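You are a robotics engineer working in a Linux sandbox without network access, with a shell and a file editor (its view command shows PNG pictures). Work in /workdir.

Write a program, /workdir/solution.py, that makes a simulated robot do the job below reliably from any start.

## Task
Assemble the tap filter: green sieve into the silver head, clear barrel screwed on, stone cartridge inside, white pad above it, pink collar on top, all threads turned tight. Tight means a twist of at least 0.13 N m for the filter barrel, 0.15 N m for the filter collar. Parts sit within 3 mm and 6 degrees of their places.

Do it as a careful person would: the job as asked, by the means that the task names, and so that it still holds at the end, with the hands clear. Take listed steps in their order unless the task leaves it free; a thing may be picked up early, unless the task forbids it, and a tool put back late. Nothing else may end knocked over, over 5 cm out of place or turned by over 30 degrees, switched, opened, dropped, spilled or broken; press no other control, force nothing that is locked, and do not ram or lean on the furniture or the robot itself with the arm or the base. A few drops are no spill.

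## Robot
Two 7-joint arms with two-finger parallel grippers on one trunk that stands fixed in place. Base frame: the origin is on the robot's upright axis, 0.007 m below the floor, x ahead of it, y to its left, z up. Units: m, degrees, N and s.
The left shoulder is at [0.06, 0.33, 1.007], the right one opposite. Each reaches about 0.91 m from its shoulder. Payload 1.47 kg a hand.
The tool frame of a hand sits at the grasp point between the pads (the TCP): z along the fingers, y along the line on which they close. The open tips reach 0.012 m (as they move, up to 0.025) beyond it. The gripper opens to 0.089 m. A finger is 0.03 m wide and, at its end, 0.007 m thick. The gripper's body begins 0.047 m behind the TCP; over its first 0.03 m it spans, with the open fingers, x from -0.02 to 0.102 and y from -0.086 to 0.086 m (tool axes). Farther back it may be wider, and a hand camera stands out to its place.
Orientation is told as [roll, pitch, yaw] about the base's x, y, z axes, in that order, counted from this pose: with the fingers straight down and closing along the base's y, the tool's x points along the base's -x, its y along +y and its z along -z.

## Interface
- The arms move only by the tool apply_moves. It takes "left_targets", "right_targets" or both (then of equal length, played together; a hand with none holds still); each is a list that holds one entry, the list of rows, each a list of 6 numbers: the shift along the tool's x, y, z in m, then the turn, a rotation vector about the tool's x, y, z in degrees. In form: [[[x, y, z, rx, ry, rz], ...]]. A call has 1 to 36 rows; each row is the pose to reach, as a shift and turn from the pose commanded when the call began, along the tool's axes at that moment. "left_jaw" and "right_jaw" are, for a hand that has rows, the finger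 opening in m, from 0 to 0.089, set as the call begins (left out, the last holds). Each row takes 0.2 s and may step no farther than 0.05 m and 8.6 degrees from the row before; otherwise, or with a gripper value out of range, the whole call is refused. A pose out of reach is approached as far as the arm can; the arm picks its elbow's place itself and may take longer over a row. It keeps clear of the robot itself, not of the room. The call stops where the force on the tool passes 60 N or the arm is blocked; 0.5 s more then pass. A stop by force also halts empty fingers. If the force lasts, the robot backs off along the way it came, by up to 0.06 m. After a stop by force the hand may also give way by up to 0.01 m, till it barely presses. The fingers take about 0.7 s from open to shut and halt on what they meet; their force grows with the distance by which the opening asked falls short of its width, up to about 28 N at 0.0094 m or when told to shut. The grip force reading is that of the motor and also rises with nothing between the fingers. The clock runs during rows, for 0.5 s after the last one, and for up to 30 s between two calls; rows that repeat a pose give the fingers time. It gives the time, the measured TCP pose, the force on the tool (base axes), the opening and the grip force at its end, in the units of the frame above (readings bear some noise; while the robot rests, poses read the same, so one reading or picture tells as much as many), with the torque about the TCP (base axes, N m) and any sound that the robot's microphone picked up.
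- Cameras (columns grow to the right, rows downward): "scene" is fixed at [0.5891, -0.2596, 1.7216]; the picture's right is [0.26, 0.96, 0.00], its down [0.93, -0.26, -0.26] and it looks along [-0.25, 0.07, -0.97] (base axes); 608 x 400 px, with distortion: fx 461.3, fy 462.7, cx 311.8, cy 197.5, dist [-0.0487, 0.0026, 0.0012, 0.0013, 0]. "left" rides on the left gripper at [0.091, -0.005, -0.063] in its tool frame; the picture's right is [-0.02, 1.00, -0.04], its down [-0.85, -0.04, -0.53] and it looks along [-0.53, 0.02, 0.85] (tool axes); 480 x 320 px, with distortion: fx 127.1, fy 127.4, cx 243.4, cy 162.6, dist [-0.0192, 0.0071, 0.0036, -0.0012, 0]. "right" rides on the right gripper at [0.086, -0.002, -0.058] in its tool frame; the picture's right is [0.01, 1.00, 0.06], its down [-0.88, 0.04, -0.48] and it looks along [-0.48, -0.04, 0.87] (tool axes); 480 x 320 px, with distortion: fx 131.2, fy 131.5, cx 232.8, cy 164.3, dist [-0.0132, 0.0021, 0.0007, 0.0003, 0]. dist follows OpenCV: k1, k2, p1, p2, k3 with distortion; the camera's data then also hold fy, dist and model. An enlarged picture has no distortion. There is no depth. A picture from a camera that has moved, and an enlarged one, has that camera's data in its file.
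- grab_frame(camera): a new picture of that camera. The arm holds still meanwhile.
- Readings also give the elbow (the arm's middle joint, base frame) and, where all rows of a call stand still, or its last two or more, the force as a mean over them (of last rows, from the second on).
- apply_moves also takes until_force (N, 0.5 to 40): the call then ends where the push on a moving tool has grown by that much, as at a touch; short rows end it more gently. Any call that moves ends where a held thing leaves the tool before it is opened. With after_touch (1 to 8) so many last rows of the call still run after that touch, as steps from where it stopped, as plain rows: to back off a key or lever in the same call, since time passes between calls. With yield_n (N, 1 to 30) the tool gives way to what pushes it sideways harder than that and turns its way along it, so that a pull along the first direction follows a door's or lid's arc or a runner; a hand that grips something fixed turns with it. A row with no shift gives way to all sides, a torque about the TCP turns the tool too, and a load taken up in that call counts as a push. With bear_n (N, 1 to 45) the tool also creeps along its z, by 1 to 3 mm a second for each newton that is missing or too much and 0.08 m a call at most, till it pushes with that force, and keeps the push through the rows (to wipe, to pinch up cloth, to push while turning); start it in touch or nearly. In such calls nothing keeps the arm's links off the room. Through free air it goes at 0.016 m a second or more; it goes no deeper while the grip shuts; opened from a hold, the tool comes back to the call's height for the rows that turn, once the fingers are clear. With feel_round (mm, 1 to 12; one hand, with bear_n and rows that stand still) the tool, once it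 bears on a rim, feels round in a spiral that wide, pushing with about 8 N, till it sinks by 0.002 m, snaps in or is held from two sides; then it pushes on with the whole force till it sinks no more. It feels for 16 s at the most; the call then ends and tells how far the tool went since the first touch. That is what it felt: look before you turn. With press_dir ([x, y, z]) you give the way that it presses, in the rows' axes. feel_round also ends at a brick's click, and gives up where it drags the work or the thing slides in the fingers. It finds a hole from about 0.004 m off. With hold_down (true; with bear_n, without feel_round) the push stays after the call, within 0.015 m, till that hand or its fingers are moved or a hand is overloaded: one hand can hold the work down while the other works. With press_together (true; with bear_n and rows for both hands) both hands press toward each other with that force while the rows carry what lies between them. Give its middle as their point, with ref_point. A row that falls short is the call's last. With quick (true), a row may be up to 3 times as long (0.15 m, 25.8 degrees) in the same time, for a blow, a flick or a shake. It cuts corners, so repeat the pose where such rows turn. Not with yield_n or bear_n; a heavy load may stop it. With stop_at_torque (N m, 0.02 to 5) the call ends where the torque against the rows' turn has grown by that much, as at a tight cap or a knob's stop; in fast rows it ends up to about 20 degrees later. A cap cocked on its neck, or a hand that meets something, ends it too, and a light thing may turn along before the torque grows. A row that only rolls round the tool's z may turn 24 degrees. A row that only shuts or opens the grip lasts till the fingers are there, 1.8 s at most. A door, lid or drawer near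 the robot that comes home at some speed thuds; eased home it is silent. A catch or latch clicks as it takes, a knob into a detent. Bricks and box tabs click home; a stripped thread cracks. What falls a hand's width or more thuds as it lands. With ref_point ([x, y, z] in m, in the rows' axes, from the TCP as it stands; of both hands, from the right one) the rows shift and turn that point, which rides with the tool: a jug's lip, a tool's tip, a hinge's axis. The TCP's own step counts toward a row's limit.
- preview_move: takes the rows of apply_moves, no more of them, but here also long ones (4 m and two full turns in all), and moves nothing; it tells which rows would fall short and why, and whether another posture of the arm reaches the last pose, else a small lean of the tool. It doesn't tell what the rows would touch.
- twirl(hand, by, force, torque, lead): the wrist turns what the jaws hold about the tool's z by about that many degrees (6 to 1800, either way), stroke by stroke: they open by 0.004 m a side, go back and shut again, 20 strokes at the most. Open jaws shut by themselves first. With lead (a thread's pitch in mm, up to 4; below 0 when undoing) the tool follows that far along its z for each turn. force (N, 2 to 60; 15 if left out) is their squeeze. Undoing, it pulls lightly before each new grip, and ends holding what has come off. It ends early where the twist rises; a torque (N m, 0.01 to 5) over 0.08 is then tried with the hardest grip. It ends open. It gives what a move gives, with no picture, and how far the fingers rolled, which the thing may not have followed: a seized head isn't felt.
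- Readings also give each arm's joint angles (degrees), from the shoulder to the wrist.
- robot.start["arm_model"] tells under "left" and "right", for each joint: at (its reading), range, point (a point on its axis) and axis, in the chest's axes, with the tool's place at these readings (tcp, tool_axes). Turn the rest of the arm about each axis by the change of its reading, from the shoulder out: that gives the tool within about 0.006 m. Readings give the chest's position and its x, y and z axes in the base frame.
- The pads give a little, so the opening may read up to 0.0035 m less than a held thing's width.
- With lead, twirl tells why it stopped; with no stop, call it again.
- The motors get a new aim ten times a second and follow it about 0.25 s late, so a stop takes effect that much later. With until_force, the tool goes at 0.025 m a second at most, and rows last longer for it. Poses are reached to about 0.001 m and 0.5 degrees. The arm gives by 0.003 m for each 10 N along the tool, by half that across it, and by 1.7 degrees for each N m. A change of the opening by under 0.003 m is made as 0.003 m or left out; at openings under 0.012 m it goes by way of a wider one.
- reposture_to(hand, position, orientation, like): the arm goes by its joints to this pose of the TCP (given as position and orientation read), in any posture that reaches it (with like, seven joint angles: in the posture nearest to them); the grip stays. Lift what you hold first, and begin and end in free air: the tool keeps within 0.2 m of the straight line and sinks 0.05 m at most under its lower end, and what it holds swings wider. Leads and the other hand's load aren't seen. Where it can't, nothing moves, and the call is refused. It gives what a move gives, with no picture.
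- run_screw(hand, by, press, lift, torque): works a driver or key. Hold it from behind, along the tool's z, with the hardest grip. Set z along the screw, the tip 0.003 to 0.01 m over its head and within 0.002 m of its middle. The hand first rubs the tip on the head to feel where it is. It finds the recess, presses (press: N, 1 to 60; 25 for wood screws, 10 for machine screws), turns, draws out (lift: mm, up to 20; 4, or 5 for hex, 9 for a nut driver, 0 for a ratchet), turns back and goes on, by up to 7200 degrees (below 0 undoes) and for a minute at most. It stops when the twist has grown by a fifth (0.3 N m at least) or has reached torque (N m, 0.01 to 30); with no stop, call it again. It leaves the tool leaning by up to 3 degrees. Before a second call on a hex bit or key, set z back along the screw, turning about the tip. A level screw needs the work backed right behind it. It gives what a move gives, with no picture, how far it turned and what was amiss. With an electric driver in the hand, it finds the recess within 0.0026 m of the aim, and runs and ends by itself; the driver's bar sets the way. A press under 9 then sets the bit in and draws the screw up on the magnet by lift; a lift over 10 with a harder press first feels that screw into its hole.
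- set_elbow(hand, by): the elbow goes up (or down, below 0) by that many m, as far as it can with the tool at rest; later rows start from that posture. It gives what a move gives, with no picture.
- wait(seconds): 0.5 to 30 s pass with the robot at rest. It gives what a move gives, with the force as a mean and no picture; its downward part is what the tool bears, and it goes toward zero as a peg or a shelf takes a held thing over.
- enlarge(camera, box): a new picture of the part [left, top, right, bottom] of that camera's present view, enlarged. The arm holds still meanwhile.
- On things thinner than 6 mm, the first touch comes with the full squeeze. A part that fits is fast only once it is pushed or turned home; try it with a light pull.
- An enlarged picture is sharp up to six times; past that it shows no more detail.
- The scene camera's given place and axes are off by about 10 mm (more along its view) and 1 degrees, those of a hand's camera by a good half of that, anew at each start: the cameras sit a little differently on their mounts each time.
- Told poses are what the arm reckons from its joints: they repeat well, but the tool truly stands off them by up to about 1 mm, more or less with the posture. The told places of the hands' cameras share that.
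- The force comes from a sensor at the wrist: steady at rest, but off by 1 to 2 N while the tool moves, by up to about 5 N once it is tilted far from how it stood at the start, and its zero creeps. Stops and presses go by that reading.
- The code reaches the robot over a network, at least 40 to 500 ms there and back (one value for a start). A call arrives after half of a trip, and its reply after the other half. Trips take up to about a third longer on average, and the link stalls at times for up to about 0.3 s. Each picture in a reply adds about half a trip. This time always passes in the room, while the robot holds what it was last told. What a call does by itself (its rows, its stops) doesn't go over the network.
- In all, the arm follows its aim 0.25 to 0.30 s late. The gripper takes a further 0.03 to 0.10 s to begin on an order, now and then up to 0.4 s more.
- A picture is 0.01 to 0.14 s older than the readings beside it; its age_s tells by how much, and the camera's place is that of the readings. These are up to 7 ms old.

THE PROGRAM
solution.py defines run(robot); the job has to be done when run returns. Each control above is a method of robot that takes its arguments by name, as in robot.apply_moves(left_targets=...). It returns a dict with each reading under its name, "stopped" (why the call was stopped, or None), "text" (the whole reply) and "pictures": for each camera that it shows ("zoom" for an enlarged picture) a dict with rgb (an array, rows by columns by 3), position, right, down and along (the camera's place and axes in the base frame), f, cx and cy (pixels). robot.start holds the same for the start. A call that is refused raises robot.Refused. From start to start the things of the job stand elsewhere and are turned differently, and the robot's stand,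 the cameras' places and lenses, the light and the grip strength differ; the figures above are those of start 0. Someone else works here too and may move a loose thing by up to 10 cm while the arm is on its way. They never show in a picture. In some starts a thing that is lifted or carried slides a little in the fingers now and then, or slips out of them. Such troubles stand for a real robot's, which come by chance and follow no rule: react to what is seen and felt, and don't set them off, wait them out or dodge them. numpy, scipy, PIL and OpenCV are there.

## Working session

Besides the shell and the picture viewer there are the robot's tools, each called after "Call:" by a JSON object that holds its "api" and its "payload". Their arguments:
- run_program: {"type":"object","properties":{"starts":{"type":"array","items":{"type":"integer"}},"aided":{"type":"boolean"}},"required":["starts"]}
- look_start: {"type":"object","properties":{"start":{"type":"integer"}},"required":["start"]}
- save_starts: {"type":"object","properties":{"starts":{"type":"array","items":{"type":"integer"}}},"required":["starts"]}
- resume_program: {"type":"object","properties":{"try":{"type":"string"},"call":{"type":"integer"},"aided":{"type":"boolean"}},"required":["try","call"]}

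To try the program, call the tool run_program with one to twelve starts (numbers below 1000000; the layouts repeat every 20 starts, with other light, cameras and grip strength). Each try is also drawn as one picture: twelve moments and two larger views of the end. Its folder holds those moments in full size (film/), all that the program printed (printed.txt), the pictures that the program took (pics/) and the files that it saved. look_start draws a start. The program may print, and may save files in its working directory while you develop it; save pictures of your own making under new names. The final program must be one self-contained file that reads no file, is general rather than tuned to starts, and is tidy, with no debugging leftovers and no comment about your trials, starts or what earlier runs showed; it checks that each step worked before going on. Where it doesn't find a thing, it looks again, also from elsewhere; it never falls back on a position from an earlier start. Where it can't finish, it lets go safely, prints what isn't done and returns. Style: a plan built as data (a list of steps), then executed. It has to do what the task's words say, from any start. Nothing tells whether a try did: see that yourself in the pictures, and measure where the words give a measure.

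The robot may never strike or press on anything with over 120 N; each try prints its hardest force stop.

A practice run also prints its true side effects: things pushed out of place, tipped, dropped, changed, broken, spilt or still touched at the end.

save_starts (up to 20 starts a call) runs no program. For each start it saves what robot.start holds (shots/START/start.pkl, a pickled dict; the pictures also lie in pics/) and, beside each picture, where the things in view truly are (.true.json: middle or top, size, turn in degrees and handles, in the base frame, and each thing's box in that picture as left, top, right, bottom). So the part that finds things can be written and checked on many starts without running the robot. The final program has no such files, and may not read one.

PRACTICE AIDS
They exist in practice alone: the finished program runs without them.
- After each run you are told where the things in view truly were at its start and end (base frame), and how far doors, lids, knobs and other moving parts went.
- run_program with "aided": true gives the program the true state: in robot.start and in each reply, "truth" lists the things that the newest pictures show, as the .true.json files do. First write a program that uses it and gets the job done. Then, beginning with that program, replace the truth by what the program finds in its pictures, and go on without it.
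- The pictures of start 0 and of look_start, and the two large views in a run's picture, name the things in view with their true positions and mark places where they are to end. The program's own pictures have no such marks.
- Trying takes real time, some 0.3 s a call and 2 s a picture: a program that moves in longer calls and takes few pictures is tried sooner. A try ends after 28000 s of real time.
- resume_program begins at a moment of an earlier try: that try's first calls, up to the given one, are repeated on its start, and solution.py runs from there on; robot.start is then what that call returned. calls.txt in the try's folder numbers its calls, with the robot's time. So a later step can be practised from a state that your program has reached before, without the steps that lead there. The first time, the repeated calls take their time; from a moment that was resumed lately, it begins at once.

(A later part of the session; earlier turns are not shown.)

View /workdir/runs/057_start177/film.png

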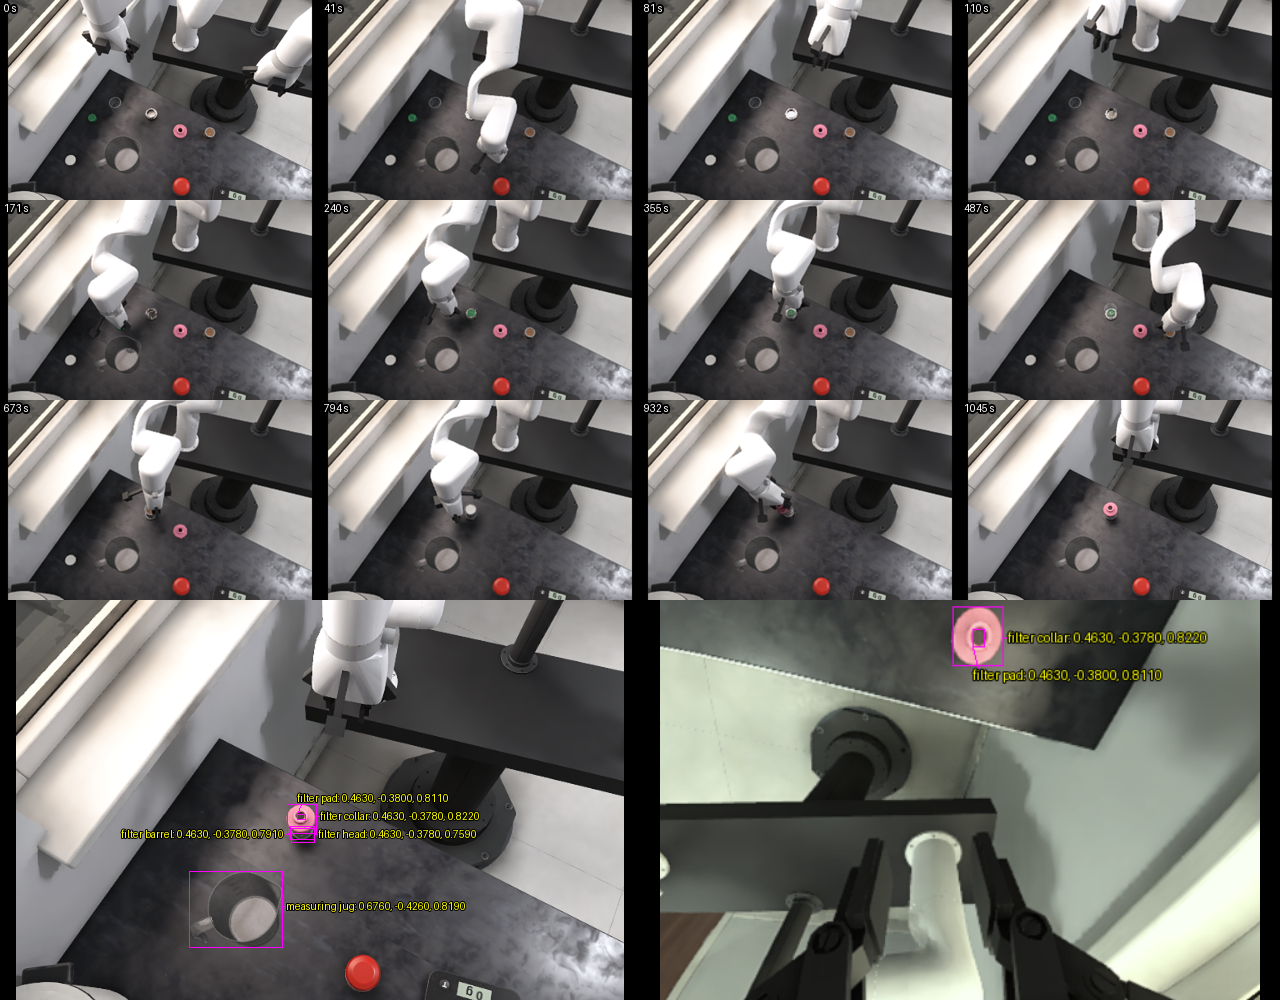

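```bash
cd /workdir && sed -n 420,860p solution.py
```

```text
# ---------------------------------------------------------------- the arms

OPEN = 0.089
ROWS_PER_CALL = 36
JOINT_LOW = np.array([-160, -60, -160, 32, -160, 5, -158])
JOINT_HIGH = np.array([160, 110, 160, 172, 160, 165, 158])
UPPER_ARM = np.arange(7) == 2  # the joint that swings the elbow aside


def finger_reach(gap):
    """How far the fingertips, which swing on links, stand beyond the TCP."""
    return np.sqrt(0.055 ** 2 - (gap / 2 - 0.0095) ** 2) - 0.030


def within_limits(joints):
    return joints is not None and np.all(joints > JOINT_LOW) and np.all(joints < JOINT_HIGH)


class Kinematics:
    """Foresees the joint angles and the room that an arm takes along a path."""

    def __init__(self, model, chest):
        self.rest = np.array(model["at"])
        self.points = np.array(model["point"]) + chest
        self.axes = np.array(model["axis"]) / length(model["axis"])[:, None]
        self.tcp = np.array(model["tcp"]) + chest
        self.tool = Rotation.from_matrix(np.array(model["tool_axes"]).T).as_matrix()
        self.shoulder = self.points[1]

    def forward(self, joints):
        """The TCP, the tool's axes, and a point and the axis of each joint."""
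        turns = turn(self.axes * (joints - self.rest)[:, None])
        rotation, shift = np.eye(3), np.zeros(3)
        points, axes = np.empty((7, 3)), np.empty((7, 3))
        for i in range(7):
            points[i], axes[i] = rotation @ self.points[i] + shift, rotation @ self.axes[i]
            rotation = rotation @ turns[i]
            shift = points[i] - rotation @ self.points[i]
        return rotation @ self.tcp + shift, rotation @ self.tool, points, axes

    def solve(self, joints, pose, hold_upper_arm=False, rounds=10):
        """The nearest joint angles that reach the pose, or None."""
        goal_axes = axes_of(pose)
        for _ in range(rounds):
            tcp, tool, points, axes = self.forward(joints)
            miss = np.r_[pose[:3] - tcp, 0.3 * np.radians(turn_vector(goal_axes @ tool.T))]
            if length(miss) < 0.5 * MM:
                return joints
            jacobian = np.vstack([np.cross(axes, tcp - points).T, 0.3 * axes.T]) * ~(UPPER_ARM & hold_upper_arm)
            change = jacobian.T @ np.linalg.solve(jacobian @ jacobian.T + 1e-5 * np.eye(6), miss)
            joints = joints + np.degrees(change * min(1, 0.3 / np.abs(change).max()))
        return None

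    def upright_posture(self, pose):
        """Joint angles for the pose with the elbow straight above the arm's line."""
        swing = bearing(pose[:3] - self.shoulder) * self.axes[0, 2]
        joints = self.solve(np.array([swing, 0, 0, 110, 0, 70, 0.0]), pose, hold_upper_arm=True, rounds=100)
        return None if joints is None else (joints + 180) % 360 - 180

    def follow(self, joints, corners, upright=False):
        """Poses along the corners, each with its joint angles; none if the arm cannot follow."""
        track, pauses = [], int(upright * abs(joints[2]) / 10) + 1
        for pose in along([corners[0]] * pauses + list(corners), 0.04, 12):
            start = joints - upright * np.clip(joints, -10, 10) * UPPER_ARM
            ahead = self.solve(start, pose, upright)
            if ahead is None or np.abs(ahead - joints).max() > 35:
                return []
            if np.any(ahead < np.minimum(JOINT_LOW, joints - 1)) or np.any(ahead > np.maximum(JOINT_HIGH, joints + 1)):
                return []
            joints = ahead
            track.append((pose, joints))
        return track

    def balls(self, joints):
        """Balls (x, y, z, radius) that cover the elbow, the forearm and the wrist."""
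        tcp, tool, points, axes = self.forward(joints)
        elbow, wrist = points[3], points[5]
        forearm = axes[4] * np.sign(axes[4] @ (elbow - wrist))
        upper_arm = axes[2] * np.sign(axes[2] @ (elbow - self.shoulder))
        centres = [self.shoulder + 0.22 * upper_arm, elbow + 0.04 * axes[3], elbow - 0.04 * axes[3],
                   wrist + 0.27 * forearm, wrist + 0.18 * forearm, wrist + 0.09 * forearm,
                   wrist + 0.04 * axes[5], wrist - 0.04 * axes[5],
                   tcp - 0.27 * tool[:, 2], tcp - 0.21 * tool[:, 2]]
        return np.c_[centres, [0.06, 0.06, 0.06, 0.06, 0.055, 0.07, 0.055, 0.055, 0.05, 0.045]]


@dataclass
class Load:
    """A thing in the fingers. Places and directions are in the tool's frame."""
    shape: Shape
    scale: float
    tilt: float            # of the hand, when it holds the thing upright
    foot: np.ndarray
    axis: np.ndarray
    seen_foot: np.ndarray  # where the camera's slanting view puts the foot

    def pose(self, foot, yaw):
        """The hand's pose that has the thing upright with its foot there."""
        return placing(self.foot, foot, yaw, self.tilt)

    def balls(self):
        radius, height = self.shape.width / 2 * self.scale * MM, self.shape.height * self.scale * MM
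        centres = box_around(5 * MM * UP, radius - 5 * MM, height - 10 * MM)
        return np.c_[self.foot + centres @ axes_of(make_pose(UP, 0, self.tilt)), np.full(len(centres), 7 * MM)]


class Arm:
    """One arm with its gripper and its camera."""

    def __init__(self, robot, side, readings):
        self.robot, self.side, self.readings = robot, side, readings
        self.model = Kinematics(robot.start["arm_model"][side], np.array(readings["chest position"]))
        self.lens = robot.start["pictures"][side]
        self.mount = self.axes.T @ (np.array(self.lens["position"]) - self.position)
        self.mount_axes = self.axes.T @ np.column_stack([self.lens[k] for k in ("right", "down", "along")])
        self.camera_error, self.calibrated = np.zeros(6), False
        self.load, self.partner, self.jaw_middle = None, None, 0.0
        self.dropped = None  # the shape and the place of what has slipped out
        self.aim = pose_of(self.position, self.axes, self.easy_yaw(self.position))

    def reading(self, name):
        return np.array(self.readings[f"{self.side}_{name}"], float)

    @property
    def position(self):
        return self.reading("position")

    @property
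    def axes(self):
        return Rotation.from_euler("xyz", self.reading("orientation"), degrees=True).as_matrix() @ FINGERS_DOWN

    @property
    def joints(self):
        return self.reading("joint angles")

    @property
    def gap(self):
        return float(self.reading("finger_gap"))

    @property
    def load_foot(self):
        return self.position + self.axes @ self.load.foot

    def easy_yaw(self, position):
        """The yaw at which the wrist is in the middle of its travel."""
        return bearing(position[:2] - self.model.shoulder[:2]) + 180

    def unwound(self, position):
        """A pose there with the wrist turned part of the way toward the middle of its travel."""
        wrist_axis = self.model.forward(self.joints)[3][6]
        return make_pose(position, self.aim[5] - 0.4 * self.joints[6] * wrist_axis[2])

    def yaws(self, position, step=15):
        """The yaws that the wrist allows there, the nearest to its present one first."""
        return sorted(self.easy_yaw(position) + np.arange(-135, 136, step), key=lambda yaw: abs(yaw - self.aim[5]))

    def hand_balls(self, gap):
        """Balls (x, y, z, radius) in the tool's frame that cover the gripper and its camera."""
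        tip, half = finger_reach(gap), gap / 2
        balls = [(x, side * (half + 0.004), z, 0.006) for side in (-1, 1)
                 for x in (-0.01, 0, 0.01) for z in (tip - 0.005, tip - 0.018)]
        for side in (-1, 1):
            balls += [(0, side * (half + 0.004), -0.008, 0.014), (0, side * (half + 0.008), -0.027, 0.014),
                      (0, side * (0.028 + 0.4 * gap), -0.043, 0.013), (0, side * (0.046 + 0.3 * gap), -0.06, 0.014),
                      (0, side * 0.028, -0.072, 0.03), (0, side * 0.025, -0.1, 0.032)]
        camera = self.mount + [0.008, 0, -0.012]
        balls += [(0, 0, -0.072, 0.03), (0, 0, -0.135, 0.045), (0, 0, -0.165, 0.045), (0, 0.045, -0.16, 0.015),
                  (-0.04, 0, -0.092, 0.021), (-0.04, 0, -0.11, 0.021), (*camera, 0.023),
                  (0.072, 0, -0.1, 0.014), (0.05, 0, -0.125, 0.014)]
        return np.array(balls)

    def call(self, control, **arguments):
        try:
            return getattr(self.robot, control)(**arguments)
        except self.robot.Refused as refusal:
            raise Setback(f"{control} was refused: {refusal}") from refusal

    def take_aim_from_readings(self):
        self.aim = pose_of(self.position, self.axes, self.aim[5])

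    def take_in(self, reply, pose):
        """Notes the reply to a move toward this pose. Returns why the robot stopped early, or None."""
        self.readings.update(reply)
        self.aim = pose
        if reply["stopped"]:
            self.take_aim_from_readings()
            if self.load and "left the tool" in reply["stopped"]:
                shape = self.load.shape
                self.dropped, self.load = (shape, self.load_foot), None
                raise Setback(f"the {shape.name} slipped out of the fingers")
        return reply["stopped"]

    def play(self, poses, jaw=None, **options):
        """Runs through the poses. Returns why the robot stopped early, or None."""
        if jaw is not None:
            options[f"{self.side}_jaw"] = float(np.clip(jaw, 0, OPEN))
        for first in range(0, len(poses), ROWS_PER_CALL):
            batch, axes = np.array(poses[first:first + ROWS_PER_CALL]), axes_of(self.aim)
            rows = np.c_[(batch[:, :3] - self.aim[:3]) @ axes, turn_vector(axes.T @ axes_of(batch))]
            reply = self.call("apply_moves", **{f"{self.side}_targets": [rows.round(6).tolist()]}, **options)
            if self.take_in(reply, batch[-1]):
                if "stop_at_torque" in options:
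                    self.partner.take_aim_from_readings()
                return reply["stopped"]
        return None

    def move(self, *corners, step=0.03, jaw=None):
        """Goes through free air by way of these poses."""
        goal = corners[-1]
        stopped = self.play(along([self.aim, *corners], step), jaw)
        if not stopped and length(self.position - goal[:3]) > 2 * MM:
            stopped = self.play([goal] * 3)
        if not stopped and length(self.position - goal[:3]) > 2 * MM:
            self.take_aim_from_readings()
            if length(self.position - goal[:3]) < 0.02:
                stopped = self.play([goal] * 3)
        if stopped or length(self.position - goal[:3]) > 5 * MM:
            self.take_aim_from_readings()
            raise Setback(stopped or f"the {self.side} hand fell short of its pose")

    def feel(self, goal, slow=0.0):
        """Goes to the pose, creeping over the last stretch, and stops at a touch. Returns whether it touched."""
        start, way = self.aim, goal - self.aim
        near = goal - way * min(1, slow / length(way[:3]))
        touched = self.play(np.vstack([between(start, near, 4 * MM), between(near, goal, MM)]), until_force=3.0)
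        if touched:
            self.aim = start + way * ((self.position - start[:3]) @ way[:3]) / length(way[:3]) ** 2
        return bool(touched)

    def line_up(self, place):
        """Brings the load down to this place, truly upright, making up for what the arm misses on the way."""
        misses = []
        for height in (0.009, 0.007, 0.005, 0.003):
            self.move(self.load.pose(place + height * UP, self.aim[5]), step=0.015)
            misses.append(np.r_[self.load_foot - place - height * UP, lean_of(self.axes @ self.load.axis)])
        miss = np.mean(misses, axis=0)
        pose = self.load.pose(place, self.aim[5])
        self.move(shifted(pose - miss, (axes_of(pose) - axes_of(pose - miss)) @ self.load.foot))

    def set_jaw(self, opening):
        self.play([self.aim] * 3, jaw=opening)

    def squeeze(self, width):
        """Grips a rigid thing of this width."""
        self.set_jaw(width - 0.011)
        if abs(self.gap - width) > 4.5 * MM:
            raise Setback(f"the {self.side} fingers closed to {self.gap / MM:.0f} mm instead of {width / MM:.0f} mm")

    def pinch(self, width):
        """Takes a soft thing of this width so lightly that it hardly buckles."""
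        for opening in (width + 7 * MM, width + 2.5 * MM, width - 1.5 * MM):
            self.set_jaw(opening)

    def let_go(self, spare=0.012):
        self.load = None
        self.set_jaw(self.gap + spare)

    def reposture(self, pose, joints=None):
        """Goes to the pose by the joints, to these angles or to the upright posture."""
        joints = self.model.upright_posture(pose) if joints is None else joints
        if joints is None:
            raise Setback(f"a pose is out of the {self.side} arm's reach")
        orientation = Rotation.from_matrix(axes_of(pose) @ FINGERS_DOWN).as_euler("xyz", degrees=True)
        reply = self.call("reposture_to", hand=self.side, position=pose[:3].tolist(),
                          orientation=orientation.tolist(), like=joints.tolist())
        if self.take_in(reply, pose):
            raise Setback(reply["stopped"])

    def walk(self, *corners):
        """Raises the elbow, which wanders in plain moves, and keeps it upright on the way through these poses."""
        track = self.model.follow(self.joints, [self.aim, *corners], upright=True)
        if not track:
            raise Setback(f"the {self.side} arm cannot follow its way")
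        for pose, joints in track:
            self.reposture(pose, joints)

    def picture(self):
        return Picture(self, self.call("grab_frame", camera=self.side)["pictures"][self.side])

    def close_up(self, points):
        """An enlarged picture that frames these points."""
        right, down, ahead = (self.axes @ self.mount_axes).T
        frame = Picture(self, {**self.lens, "position": self.position + self.axes @ self.mount,
                               "right": right, "down": down, "along": ahead})
        size = np.array(frame.rgb.shape[1::-1])
        pixels = np.clip(frame.project(points), 0, size)
        span = pixels.max(axis=0) - pixels.min(axis=0)
        span = size * np.clip((span / size).max(), 1 / 6, 1)
        corner = np.clip((pixels.max(axis=0) + pixels.min(axis=0) - span) / 2, 0, size - span)
        box = np.r_[corner, corner + span].round().astype(int).tolist()
        return Picture(self, self.call("enlarge", camera=self.side, box=box)["pictures"]["zoom"])


# ---------------------------------------------------------------- keeping clear of things

SILL_DEPTH, SILL_HEIGHT, SILL_THICKNESS = 0.062, 0.27, 0.04
BARE_WIDTH, FLAT_CLUTTER = 0.52, 0.016  # farther from the wall than that, things of this height may lie unseen
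ARM_MARGIN, TRAVEL_MARGIN, WORK_MARGIN = 0.012, 0.015, 0.006


class Room:
    """The counter's corner and what stands there.

    The room's own coordinates run from where the side wall meets the front edge:
    into the counter, away from the wall, and up.
    """

    def __init__(self, corner, heading):
        self.corner, self.heading = corner, heading
        self.posts = {}
        self.seen_depth, self.cooker = 0.38, None
        self.doubt = 0.025  # how wrong all these places may be
        self.leeway = 0.0   # how much nearer than usual the hands may come to things that stand loose

    def local(self, points):
        return (points - self.corner) @ turn(self.heading * UP)

    def world(self, points):
        return np.asarray(points) @ turn(self.heading * UP).T + self.corner

    def mark(self, name, foot, radius, height):
        """Notes an upright cylinder that the hands have to keep clear of."""
        self.posts[name] = np.array([foot[0], foot[1], radius, height])
        self.seen_depth = max(self.seen_depth, self.local(foot)[0] + 0.05)

    def foot(self, name):
        return np.r_[self.posts[name][:2], self.corner[2]]

    def clearance(self, balls, ignore=()):
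        """The distance from each ball to the wall, the sill, the posts, and the unseen rear."""
        depth, offset, height = np.moveaxis(self.local(balls[..., :3]), -1, 0)
        sill = np.hypot(np.maximum(offset - SILL_DEPTH, 0),
                        np.maximum(np.abs(height - SILL_HEIGHT) - SILL_THICKNESS / 2, 0))
        rear = self.seen_depth - depth
        if self.cooker is not None:
            behind, beside = depth - self.cooker[0], offset - self.cooker[1]
            rear = np.maximum(rear, np.minimum(np.hypot(behind, beside) - COOKER_REACH, COOKER_REACH - beside))
        distance = np.min([offset, sill, rear], axis=0)
        for name, (x, y, radius, top) in self.posts.items():
            if name not in ignore:
                aside, above = np.hypot(balls[..., 0] - x, balls[..., 1] - y) - radius, height - top
                distance = np.minimum(distance, np.hypot(np.maximum(aside, 0), np.maximum(above, 0)) + self.leeway)
        return distance - balls[..., 3] - self.doubt

    def hand_clearance(self, arm, poses, gap, ignore=()):
        """For each pose, the least distance from the hand and its load to anything."""
        poses = np.atleast_2d(poses)
        shape = arm.hand_balls(gap)
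        behind_fingers = shape[:, 2] < -0.05
        if arm.load:
            shape = np.vstack([shape, arm.load.balls()])
        centres = poses[:, None, :3] + shape[:, :3] @ axes_of(poses).transpose(0, 2, 1)
        balls = np.dstack([centres, np.broadcast_to(shape[:, 3], centres.shape[:2])])
        body = balls[:, np.flatnonzero(behind_fingers)]
        _, offset, height = np.moveaxis(self.local(body[..., :3]), -1, 0)
        over_counter = (height - body[..., 3] - FLAT_CLUTTER * (offset > BARE_WIDTH)).min(axis=1)
        return np.minimum(self.clearance(balls, ignore).min(axis=1), over_counter)

    def arm_follows(self, arm, joints, corners, upright=False, stray=90):
        """Whether the arm, from these joint angles, can take the hand along the corners and stay clear of things."""
        track = np.array([joints] + [ahead for _, ahead in arm.model.follow(joints, corners, upright)])
        if len(track) == 1 or np.abs(track[:, UPPER_ARM]).max() > stray:
            return False
        room = self.clearance(np.array([arm.model.balls(angles) for angles in track])).min(axis=1)
        return room.min() >= min(ARM_MARGIN, room[0] - 2 * MM)

    def allows(self, arm, path, gap, ignore=()):
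        """Whether hand and arm have room along this path, if the elbow is upright at its start."""
        if self.hand_clearance(arm, along([path[0], *path], 0.01), gap, ignore).min() < WORK_MARGIN:
            return False
        joints = arm.model.upright_posture(path[0])
        return (within_limits(joints) and self.clearance(arm.model.balls(joints)).min() > ARM_MARGIN
                and self.arm_follows(arm, joints, path))

    def way_back(self, arm, distance):
        """The poses, straight back along the fingers and up to that far, for which the arm has reach and room."""
        least = min(WORK_MARGIN, self.hand_clearance(arm, arm.aim, arm.gap)[0] - 2 * MM)

        def is_free(pose):
            return (self.hand_clearance(arm, pose, arm.gap)[0] > least
                    and self.arm_follows(arm, arm.joints, [arm.aim, pose]))
        return list(itertools.takewhile(is_free, between(arm.aim, backed(arm.aim, distance), 0.01)))

    def is_open(self, arm, corners):
        """Whether the arm can go straight through these poses from where it stands."""
        return (self.hand_clearance(arm, along([arm.aim, *corners], 0.01), arm.gap).min() > WORK_MARGIN
                and self.arm_follows(arm, arm.joints, [arm.aim, *corners]))

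    def route(self, arm, path, gap, upright):
        """The corners of a short, free way to the path's start, or None. With upright, the elbow is raised first."""
        start, goal = arm.aim, path[0]
        ends = self.hand_clearance(arm, [start, goal], gap) - 2 * MM
        for widening, corners in itertools.product((0.1, 0.0), self.ways(start, goal)):
            poses = along([start, *corners], 0.01)
            from_ends = np.stack([length(poses[:, :3] - end[:3]) for end in (start, goal)], axis=1)
            margins = np.minimum(TRAVEL_MARGIN, (ends + widening * from_ends).min(axis=1))
            if (np.all(self.hand_clearance(arm, poses, gap) >= margins)
                    and self.arm_follows(arm, arm.joints, [start, *corners, *path], upright)):
                return corners
        return None

    def ways(self, start, goal):
        """Ways from start to goal, shortest first: up, across (by way of a stop, or not) and down."""
        def at(pose, height):
            return shifted(pose, max(height - pose[2], 0) * UP)

        stops = [None, *self.world(grid((-0.04, 0.08, 0.2), (0.2, 0.35, 0.5)))]
        ways = [[goal]]
        for height, stop in itertools.product(self.corner[2] + np.array([0.07, 0.1, 0.13, 0.17, 0.22, 0.3]), stops):
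            leave, arrive = at(start, height), at(goal, height)
            if stop is None:
                ways += [[leave, arrive, goal], [arrive, goal], [leave, goal]]
            else:
                ways += [[leave, np.r_[stop[:2], height, turned[3:]], arrive, goal] for turned in (start, goal)]
        ways = [[b for a, b in zip([start] + way, way) if np.abs(b - a).max() > 1e-9] or [goal] for way in ways]
        return sorted(ways, key=lambda way: length(np.diff([start] + way, axis=0)[:, :3]).sum() + 0.01 * len(way))

    def on_counter(self, feet):
        depth, offset, _ = self.local(feet).T
        return (depth > -0.01) & (depth < 0.6) & (offset > -0.01) & (offset < 0.85)

    def crampedness(self, spots, ignore=()):
        """By how much each spot lacks a comfortable distance from things, the counter's edge and the wall."""
        depth, offset, _ = self.local(spots).T
        room = self.clearance(np.c_[spots, np.zeros(len(spots))], ignore)
        return np.maximum([0.07 - room, 0.08 - depth, (0.2 - offset) / 2], 0).sum(axis=0)

    def free_spots(self, near, reach, ignore=()):
        """Spots in the counter's front part with nothing within reach; the roomy ones near that place come first."""
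        spots = self.world(grid(np.arange(0.05, 0.28, 0.015), np.arange(0.13, BARE_WIDTH, 0.02)))
        spots = spots[self.clearance(np.c_[spots, np.full(len(spots), reach)], ignore) > 0]
        return spots[np.argsort(length(spots - near) + 10 * self.crampedness(spots, ignore))]


# ---------------------------------------------------------------- the job

USUAL_COUNTER_HEIGHT, USUAL_SCALE = 0.75, 0.97  # first guesses; both are measured
OVERVIEWS = (([0.42, -0.12, 1.09], 200, 45), ([0.42, -0.12, 1.12], 170, 40),  # place, yaw and tilt
             ([0.45, 0.0, 1.12], 180, 30), ([0.4, -0.14, 1.12], 150, 35))
LOOKOUT_HEIGHT = 0.34  # over the counter
OVERHEAD_VIEW = 0.06   # how far the fingers stand beyond a thing when the camera is over it
```

```bash
cd /workdir && sed -n 860,1240p solution.py
```

```text
OVERHEAD_VIEW = 0.06   # how far the fingers stand beyond a thing when the camera is over it
SPARE_GAP = 0.02       # how much wider than a thing the fingers open for it
LEAST_SPACING = 0.033  # between the middles of two parts
PLAIN_HANDLE = 0.075   # the jug's handle has to be this much lighter than its background to be believed
SURE_MATCH = 0.85      # a thing at the side of a view has to match this well to be noted in a new place
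TILTS = (0, 10, -10, 20, -20, 30, -30, 40, -40, 45, 50, 55, 60, 64)  # of a hand that picks, the best first
HOLDER_TILT, HOLDER_YAWS = -60, (275, 265, 285, 250, 295, 235)       # of the left hand when it holds the head
HOLD_HEIGHTS_AND_LEANS = ((0.025, 25), (0.035, 25), (0.045, 25), (0.05, 15), (0.07, 20),
                          (0.1, 0), (0.125, 0), (0.15, 0))
RIGHTING_TILTS = ((-28, 62), (58, -32), (-14, 62), (40, -32), (0, 62))  # before and after a thing is stood up
FIRM_TWIST = 0.3    # N m: where turning ends
SLACK_TWIST = 0.04  # N m: below this, a thread still runs freely
PITCH = 2 * MM      # of both threads
BEARING = 2.5 * MM  # the hand aims this much too low, so that it bears on a thread
LEAST_STROKE = 10   # how many rows of turning have to be left when a part is set on its thread

# The hand's yaw, counted from its easiest, and where the part's top lies in the tool's frame.
CALIBRATION_VIEWS = ((0, (0.02, 0, 0.2)), (0, (0.03, 0.08, 0.07)), (115, (0.02, 0, 0.065)), (60, (0.08, 0, 0.075)),
                     (0, (0, 0, 0.065)), (0, (0.03, -0.08, 0.07)), (-60, (0.07, 0, 0.065)), (-115, (0.02, 0, 0.065)),
                     (-90, (0.02, 0, 0.2)))


@dataclass(frozen=True)
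class Hold:
    """Where both hands hold the filter. It leans away from the left hand, whose camera then clears the counter."""
    foot: np.ndarray
    yaw: float  # of the left hand
    lean: float

    @property
    def stroke(self):
        """The right hand's yaws at the start and at the end of a stroke."""
        return self.yaw - 90, self.yaw - 160

    def leaning(self, pose):
        return swung(pose, self.foot, self.lean * level(self.yaw + 90))


class Job:
    """What is known of the work so far, and the actions that the plan's steps name."""

    def __init__(self, robot):
        readings = dict(robot.start)
        self.left, self.right = Arm(robot, "left", readings), Arm(robot, "right", readings)
        self.left.partner, self.right.partner = self.right, self.left
        self.room = self.overview = None
        self.scale = USUAL_SCALE
        self.built = [HEAD]
        self.yaw_bias = 0  # how far from its easiest yaw a hand likes to grip and look

    @property
    def stack(self):
        """The shape of what has been put together so far."""
        return stacked(self.built)

    def size(self, usual):
        return usual * self.scale * MM

    def gap_for(self, shape):
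        return self.size(shape.width) + SPARE_GAP

    def mark(self, shape, foot):
        self.room.mark(shape.name, foot, self.size(shape.width) / 2, self.size(shape.height))

    # ---- getting about

    def try_reach(self, arm, paths, gap, ignore=()):
        """Takes the hand to the start of the first path that it can get to and follow. Returns that path, or None."""
        room = self.room
        if arm is self.left and self.right.load:
            room = copy.deepcopy(room)
            room.mark(self.right.load.shape.name, self.right.load_foot, 0.03, 0.5)
        can_raise_elbow = room.arm_follows(arm, arm.joints, [arm.aim], upright=True)
        for path in itertools.islice((path for path in paths if room.allows(arm, path, gap, ignore)), 12):
            corners = room.route(arm, path, gap, can_raise_elbow)
            if corners:
                jaw = None if arm.load else gap
                if can_raise_elbow and not room.arm_follows(arm, arm.joints, [arm.aim, *corners, *path], stray=35):
                    arm.set_jaw(jaw)
                    arm.walk(*corners)
                else:
                    arm.move(*corners, jaw=jaw)
                return path
        return None

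    def reach(self, arm, paths, gap, ignore=()):
        path = self.try_reach(arm, paths, gap, ignore)
        if path is None:
            raise Setback(f"the {arm.side} hand finds no free way")
        return path

    def rest(self, arm):
        """Puts the hand up beside the trunk, out of the other's way."""
        angles = (45, 30) if arm is self.left else self.room.heading + np.array([15, 30, 45, 60])
        places = [np.r_[arm.model.shoulder[:2], self.room.corner[2] + LOOKOUT_HEIGHT] + out * level(angle)
                  for angle in angles for out in (0.3, 0.36, 0.42)]
        if length(arm.position - places).min() > 0.01:
            self.reach(arm, ([make_pose(place, arm.easy_yaw(place))] for place in places), 0.04)

    # ---- looking

    def find_room(self):
        """Brings both arms into their working posture and finds the counter's edge and the wall."""
        x, y, _ = self.right.position
        self.left.move(self.left.unwound([0.38, 0.28, 1.08]))
        self.right.move(self.right.unwound([x, np.clip(-0.14, y, y + 0.16), 1.09]), jaw=0.02)
        self.left.reposture(make_pose([0.36, 0.42, 1.08], 240))
        self.right.reposture(make_pose([0.28, -0.13, 1.08], 260))
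        for place, yaw, tilt in OVERVIEWS:
            self.right.reposture(make_pose(place, yaw, tilt))
            self.overview = self.right.picture()
            corner = self.overview.counter_corner(USUAL_COUNTER_HEIGHT, np.arange(-35.0, 55.0))
            if corner:
                self.room = Room(*corner)
                return self.rest(self.left)
        raise Setback("the counter's edge and the wall are not in sight")

    def things_about(self):
        """The shapes of the filter and of the loose parts, but for what a hand holds."""
        held = [arm.load.shape.name for arm in (self.left, self.right) if arm.load]
        shapes = [self.stack if part is self.built[-1] else part for part in PARTS if part not in self.built[:-1]]
        return [shape for shape in shapes if shape.name not in held]

    def recognise(self, pictures, shapes, allowed):
        """The feet of those shapes that the pictures show, by name; no two in one place."""
        feet = {}
        for shape in shapes:
            def possible(places):
                apart = [length(places - foot) > LEAST_SPACING for foot in feet.values()]
                return np.all([allowed(shape, places), *apart], axis=0)
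            scale = 1.0 if shape in (TIMER, JUG) else self.scale
            sighting = best_of(picture.find(shape, self.room.corner[2], scale, possible) for picture in pictures)
            if sighting:
                feet[shape.name] = sighting.fit[:3]
        return feet

    def pictures_from(self, offset):
        """Pictures of the counter, piece by piece, from high above and this far from the wall."""
        room, pictures = self.room, []
        for row, height in ((0.11, 0.03), (0.36, 0.09)):
            lookouts = ([make_pose(room.world([depth, offset, LOOKOUT_HEIGHT]), room.heading + 180,
                                   min(45, 15 + np.degrees(np.arctan2(row - depth, 0.44))) - less)]
                        for depth in (0.0, 0.06, 0.12, -0.06, 0.18) for less in (0, 15))
            if self.try_reach(self.right, lookouts, 0.02):
                pictures += [self.right.close_up(box_around(room.world([row, column, 0]), 0.16, height))
                             for column in (0.16, 0.36, 0.56)]
        return pictures

    def survey(self):
        """Finds the parts and what stands near them, from up to three places."""
        room, pictures, shapes = self.room, [], self.things_about()
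        for offset in (0.34, 0.2, 0.5):
            pictures += self.pictures_from(offset)
            feet = self.recognise(pictures, [TIMER, *shapes, JUG], lambda _, places: room.on_counter(places))
            if len(feet) == len(shapes) + 2:
                break
        if TIMER.name in feet:
            room.mark(TIMER.name, feet[TIMER.name], TIMER.width / 2 * MM, TIMER.height * MM)
        for shape in shapes:
            if shape.name in feet:
                self.mark(shape, feet[shape.name])
        if JUG.name in feet:
            self.mark_jug(feet[JUG.name], pictures)
        missing = [shape.name for shape in shapes if shape.name not in feet]
        if missing:
            raise Setback("not found standing on the counter: " + ", ".join(missing))

    def mark_jug(self, foot, pictures):
        """Marks the jug, with a handle and a spout wherever they may be. Looks again if the handle is not plain."""
        arm, height = self.right, JUG.height * MM
        self.room.mark(JUG.name, foot, JUG.width / 2 * MM, height)
        angles, yaw = np.arange(0, 360, 5), arm.easy_yaw(foot)
        handles = foot + JUG_HANDLE[:, :1] * level(angles)[:, None] + JUG_HANDLE[:, 1:] * UP
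        bars = np.max([picture.light_bars(handles) for picture in pictures], axis=0)
        views = ([make_pose(foot + LOOKOUT_HEIGHT * UP + back * level(yaw), yaw, tilt)]
                 for back in (0.1, 0.18, 0.26, 0.34) for tilt in (45, 30))
        if bars.max() < PLAIN_HANDLE and self.try_reach(arm, views, 0.02):
            bars = np.maximum(bars, arm.close_up(box_around(foot, 0.13, height)).light_bars(handles))
        for (angle, bar), (ear, out) in itertools.product(zip(angles, bars), JUG_EARS):
            self.room.posts.pop(f"{ear} {angle}", None)
            if bar >= bars.max() - 0.025 or bars.max() < PLAIN_HANDLE:
                self.room.posts[f"{ear} {angle}"] = np.r_[(foot + out * level(angle))[:2], 0.013, height]

    def glance(self, arm, shape):
        """Looks whether the thing and its neighbours are still where they were, and notes where they are now."""
        room = self.room
        picture = arm.close_up(box_around(room.foot(shape.name), 0.13, 0.03))

        def near_its_place(thing, places):
            not_at_others = [length(places - room.foot(other.name)) > LEAST_SPACING
                             for other in self.things_about() if other.name != thing.name]
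            return np.all([length(places - room.foot(thing.name)) < 0.11,
                           length(places - room.foot(shape.name)) < 0.13, *not_at_others], axis=0)
        things = [thing if thing.name == shape.name else replace(thing, least_match=max(thing.least_match, SURE_MATCH))
                  for thing in self.things_about()]
        feet = self.recognise([picture], things, near_its_place)
        for other in things:
            if other.name in feet:
                self.mark(other, feet[other.name])
        if shape.name not in feet:
            self.mark(shape, self.sight(arm, shape, room.foot(shape.name)).fit[:3])

    def sight(self, arm, shape, foot, doubt=0.012, axis=UP):
        """A close look at a thing that should have its foot about there; the fingers may hide some of it."""
        picture = arm.close_up(box_around(foot, self.size(shape.width) / 2 + doubt, self.size(shape.height), axis))
        outline = outline_of(shape, 0.6 * shape.least_match)
        sighting = picture.find(outline, foot[2], self.scale, lambda places: length(places - foot) < doubt, axis)
        if sighting is None:
            raise Setback(f"the {shape.name} is not to be seen where it should be")
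        return sighting

    def feel_height(self, spots, lowest, highest, ignore=()):
        """Lowers the shut fingers onto the first spot that they can reach. Returns the height of the touch, or None."""
        arm, tips = self.right, finger_reach(0)
        paths = ([make_pose(spot + (height + tips) * UP, yaw) for height in (highest + 0.012, lowest)]
                 for spot in spots for yaw in arm.yaws(spot)[:6])
        above, below = self.reach(arm, paths, 0.0, ignore)
        touched = arm.feel(below, slow=highest - lowest)
        height = arm.position[2] - tips
        arm.move(above)
        return height if touched else None

    def feel_counter(self):
        spots = self.room.free_spots(self.room.world([0.1, 0.3, 0]), 0.02)
        height = self.feel_height(spots, -0.03, 0.025)
        if height is None:
            raise Setback("the fingers felt no counter")
        self.room.corner[2] = height

    def calibrate(self, side):
        """Looks at one part from several poses to learn the camera's error and the parts' size."""
        arm = getattr(self, side)

        def views(shape):
            top = self.room.foot(shape.name) + self.size(shape.height) * UP
            poses = [placing(place, top, arm.easy_yaw(top) + yaw) for yaw, place in CALIBRATION_VIEWS]
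            return [pose for pose in poses if self.room.allows(arm, [pose], 0.07)]
        shape = max(self.things_about(), key=lambda thing: len(views(thing)))
        sightings = []
        for pose in views(shape):
            if self.try_reach(arm, [[pose]], 0.07):
                sightings.append(self.sight(arm, shape, self.room.foot(shape.name), 0.025 if sightings else 0.04))
                arm.camera_error, self.scale, foot = solve_camera(sightings, self.room.corner[2])
                self.mark(shape, foot)
        if len(sightings) < 4:
            raise Setback(f"too few views for the {side} camera")
        arm.calibrated = True

    def redraw_room(self):
        """Finds the wall and the things again, now that the camera and the counter's height are known."""
        room = self.room
        found = self.overview.counter_corner(room.corner[2], room.heading + np.arange(-2, 2.5, 0.5))
        if found and length(found[0] - room.corner) < 0.05:
            room.corner, room.heading = found
        places = grid(np.arange(0.45, 0.8, 0.005), np.arange(0.1, 0.4, 0.005))
        bodies = self.overview.light_bodies(room.world(places), COOKER_BASE)
        room.cooker = places[bodies.argmax()] if bodies.max() > 0.33 else None
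        room.doubt = 0.01
        self.survey()
        room.doubt = 0.0

    # ---- picking up and putting down

    def grasps(self, arm, shape, tilts):
        """Paths on which the open fingers come down round the thing, the roomiest and easiest first."""
        foot = self.room.foot(shape.name)
        easy, gap = arm.easy_yaw(foot) + self.yaw_bias, self.gap_for(shape)
        for tilt in tilts:
            sine, cosine = np.sin(np.radians(abs(tilt))), np.cos(np.radians(tilt))
            lowest = np.array([-0.012 * np.sign(tilt), 0, finger_reach(self.size(shape.width))])
            tips = foot + (self.size(shape.grip) + 0.003 * sine) * UP
            beyond = np.sign(tilt) * max(abs(tilt) - 40, 0) * MM / 4
            poses = np.array([placing(lowest, tips - beyond * level(yaw), yaw, tilt) for yaw in arm.yaws(foot, 5)])
            sight_lines = np.c_[poses[:, :3] + axes_of(poses) @ arm.mount / 2, np.full(len(poses), 0.012)]
            hand_room = self.room.hand_clearance(arm, poses, gap, [shape.name])
            room = np.minimum(hand_room, self.room.clearance(sight_lines, [shape.name])).clip(max=0.025)
            effort = (np.abs(poses[:, 5] - easy) + 0.3 * np.abs(poses[:, 5] - arm.aim[5])) / 10 - room / MM
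            for index in np.argsort(effort):
                if hand_room[index] > WORK_MARGIN:
                    yield [backed(poses[index], min(0.055 / cosine, 0.08)), poses[index]]

    def pick(self, arm, shape, tilts):
        """Picks the thing up. Returns False if this hand cannot get at it."""
        room, gap = self.room, self.gap_for(shape)
        for _ in range(4):
            foot = room.foot(shape.name)
            path = self.try_reach(arm, self.grasps(arm, shape, tilts), gap, [shape.name])
            if path is None:
                return False
            self.glance(arm, shape)
            moved = room.foot(shape.name) - foot
            if length(moved) < 0.004 and room.hand_clearance(arm, path, gap, [shape.name]).min() > WORK_MARGIN / 2:
                self.close_on(arm, shape, *(shifted(pose, moved) for pose in path))
                return True
        raise Setback(f"the {shape.name} does not stay in its place")

    def close_on(self, arm, shape, above, grasp):
        """Looks at the thing from overhead if there is room, comes down round it, grips it and lifts it a little."""
        foot = self.room.foot(shape.name)
        tilt = round(grasp[3:5] @ level(grasp[5] + 90)[:2])
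        overhead = shifted(above, OVERHEAD_VIEW * level(above[5]))
        if tilt == 0 and self.room.is_open(arm, [overhead, above]):
            arm.move(overhead)
            foot = self.sight(arm, shape, foot, 0.008).fit[:3]
        shift = foot - self.room.foot(shape.name) - arm.jaw_middle * arm.axes[:, 1]
        arm.move(shifted(above, shift))
        if arm.feel(shifted(grasp, shift)) and arm.position[2] > grasp[2] + 2 * MM:
            raise Setback(f"the fingers met something beside the {shape.name}")
        fit = self.sight(arm, shape, foot, 0.008).fit if tilt >= 0 else np.r_[foot, self.scale]
        (arm.pinch if shape is PAD else arm.squeeze)(self.size(shape.width))
        arm.load = Load(shape, fit[3], tilt, *np.array([foot - arm.position, UP, fit[:3] - arm.position]) @ arm.axes)
        arm.load.foot[1] = arm.jaw_middle
        del self.room.posts[shape.name]
        arm.move(shifted(above, shift) if tilt else backed(arm.aim, 0.02), step=0.01)

    def set_down(self, arm, spots):
        """Stands the load on the first of these spots that the hand can reach."""
        load = arm.load

        def path(spot, yaw):
            down = load.pose(spot - 2 * MM * UP, yaw)
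            return [shifted(down, 0.02 * UP), down, backed(down, 0.06)]
        paths = (path(spot, yaw) for spot in spots for yaw in arm.yaws(spot))
        _, down, away = self.reach(arm, paths, self.gap_for(load.shape))
        arm.feel(down, slow=0.008)
        self.mark(load.shape, down[:3] + axes_of(down) @ load.foot)
        arm.let_go(SPARE_GAP)
        arm.move(away)

    def handy_spots(self, shape, near):
        """Free spots where the right hand can take the thing from straight above."""
        for spot in self.room.free_spots(near, 0.045):
            yaw = self.right.easy_yaw(spot)
            path = [make_pose(spot + 0.12 * UP - 0.015 * level(yaw), yaw), make_pose(spot + 0.025 * UP, yaw)]
            if self.room.allows(self.right, path, self.gap_for(shape) + 0.01):
                yield spot

    def lift(self, shape):
        """Picks the thing up with whichever hand can, and returns that hand."""
        for leeway, arm in itertools.product((0.0, 0.003, 0.007), (self.right, self.left)):
            self.room.leeway = leeway
            if not any(self.room.allows(arm, path, self.gap_for(shape), [shape.name])
                       for path in self.grasps(arm, shape, TILTS)):
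                continue
            self.rest(arm.partner)
            if not arm.calibrated:
                self.calibrate(arm.side)
            if self.pick(arm, shape, TILTS):
                self.room.leeway = 0.0
                return arm
        raise Setback(f"neither hand can get at the {shape.name}")

    def take(self, part):
        """Ends with the part in the right hand, gripped from straight above."""
        for _ in range(3):
            arm = self.lift(part)
            if arm is self.right and arm.load.tilt == 0:
                return
            self.set_down(arm, self.handy_spots(part, arm.position))
            self.rest(self.left)
        raise Setback(f"the {part.name} cannot be taken from above")

    def check_load(self):
        """Looks whether the right hand's load still sits as it was gripped, and notes how it has settled."""
        arm, load = self.right, self.right.load
        foot, axis = arm.position + arm.axes @ load.seen_foot, arm.axes @ load.axis
        sighting = self.sight(arm, load.shape, foot, 0.008, axis)
        start = fits_at([sighting.foot(load.scale)], load.scale, axis)[0]
        fit, _ = sighting.picture.refine(load.shape.rings, start, (0, 1, 2, 4, 5), (2.0, 0.6))
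        along_pads, between_pads, _ = (sighting.fit[:3] - foot) @ arm.axes
        most_lean, most_shift = (3.5, 2.5 * MM) if load.shape.threaded else (8, 3.5 * MM)
        if length(fit[4:] - start[4:]) > most_lean or abs(along_pads) > most_shift:
            raise Setback(f"the {load.shape.name} has slid in the fingers")
        load.foot[1] = arm.jaw_middle = load.seen_foot[1] + between_pads
        if load.shape.threaded:
            load.foot[2] += np.clip(foot[2] - fit[2], 0, 2 * max(along_pads, 0))

    # ---- building

    def stroke(self, spot):
        """The longest run of falling yaws through which the right hand can turn over this spot."""
```

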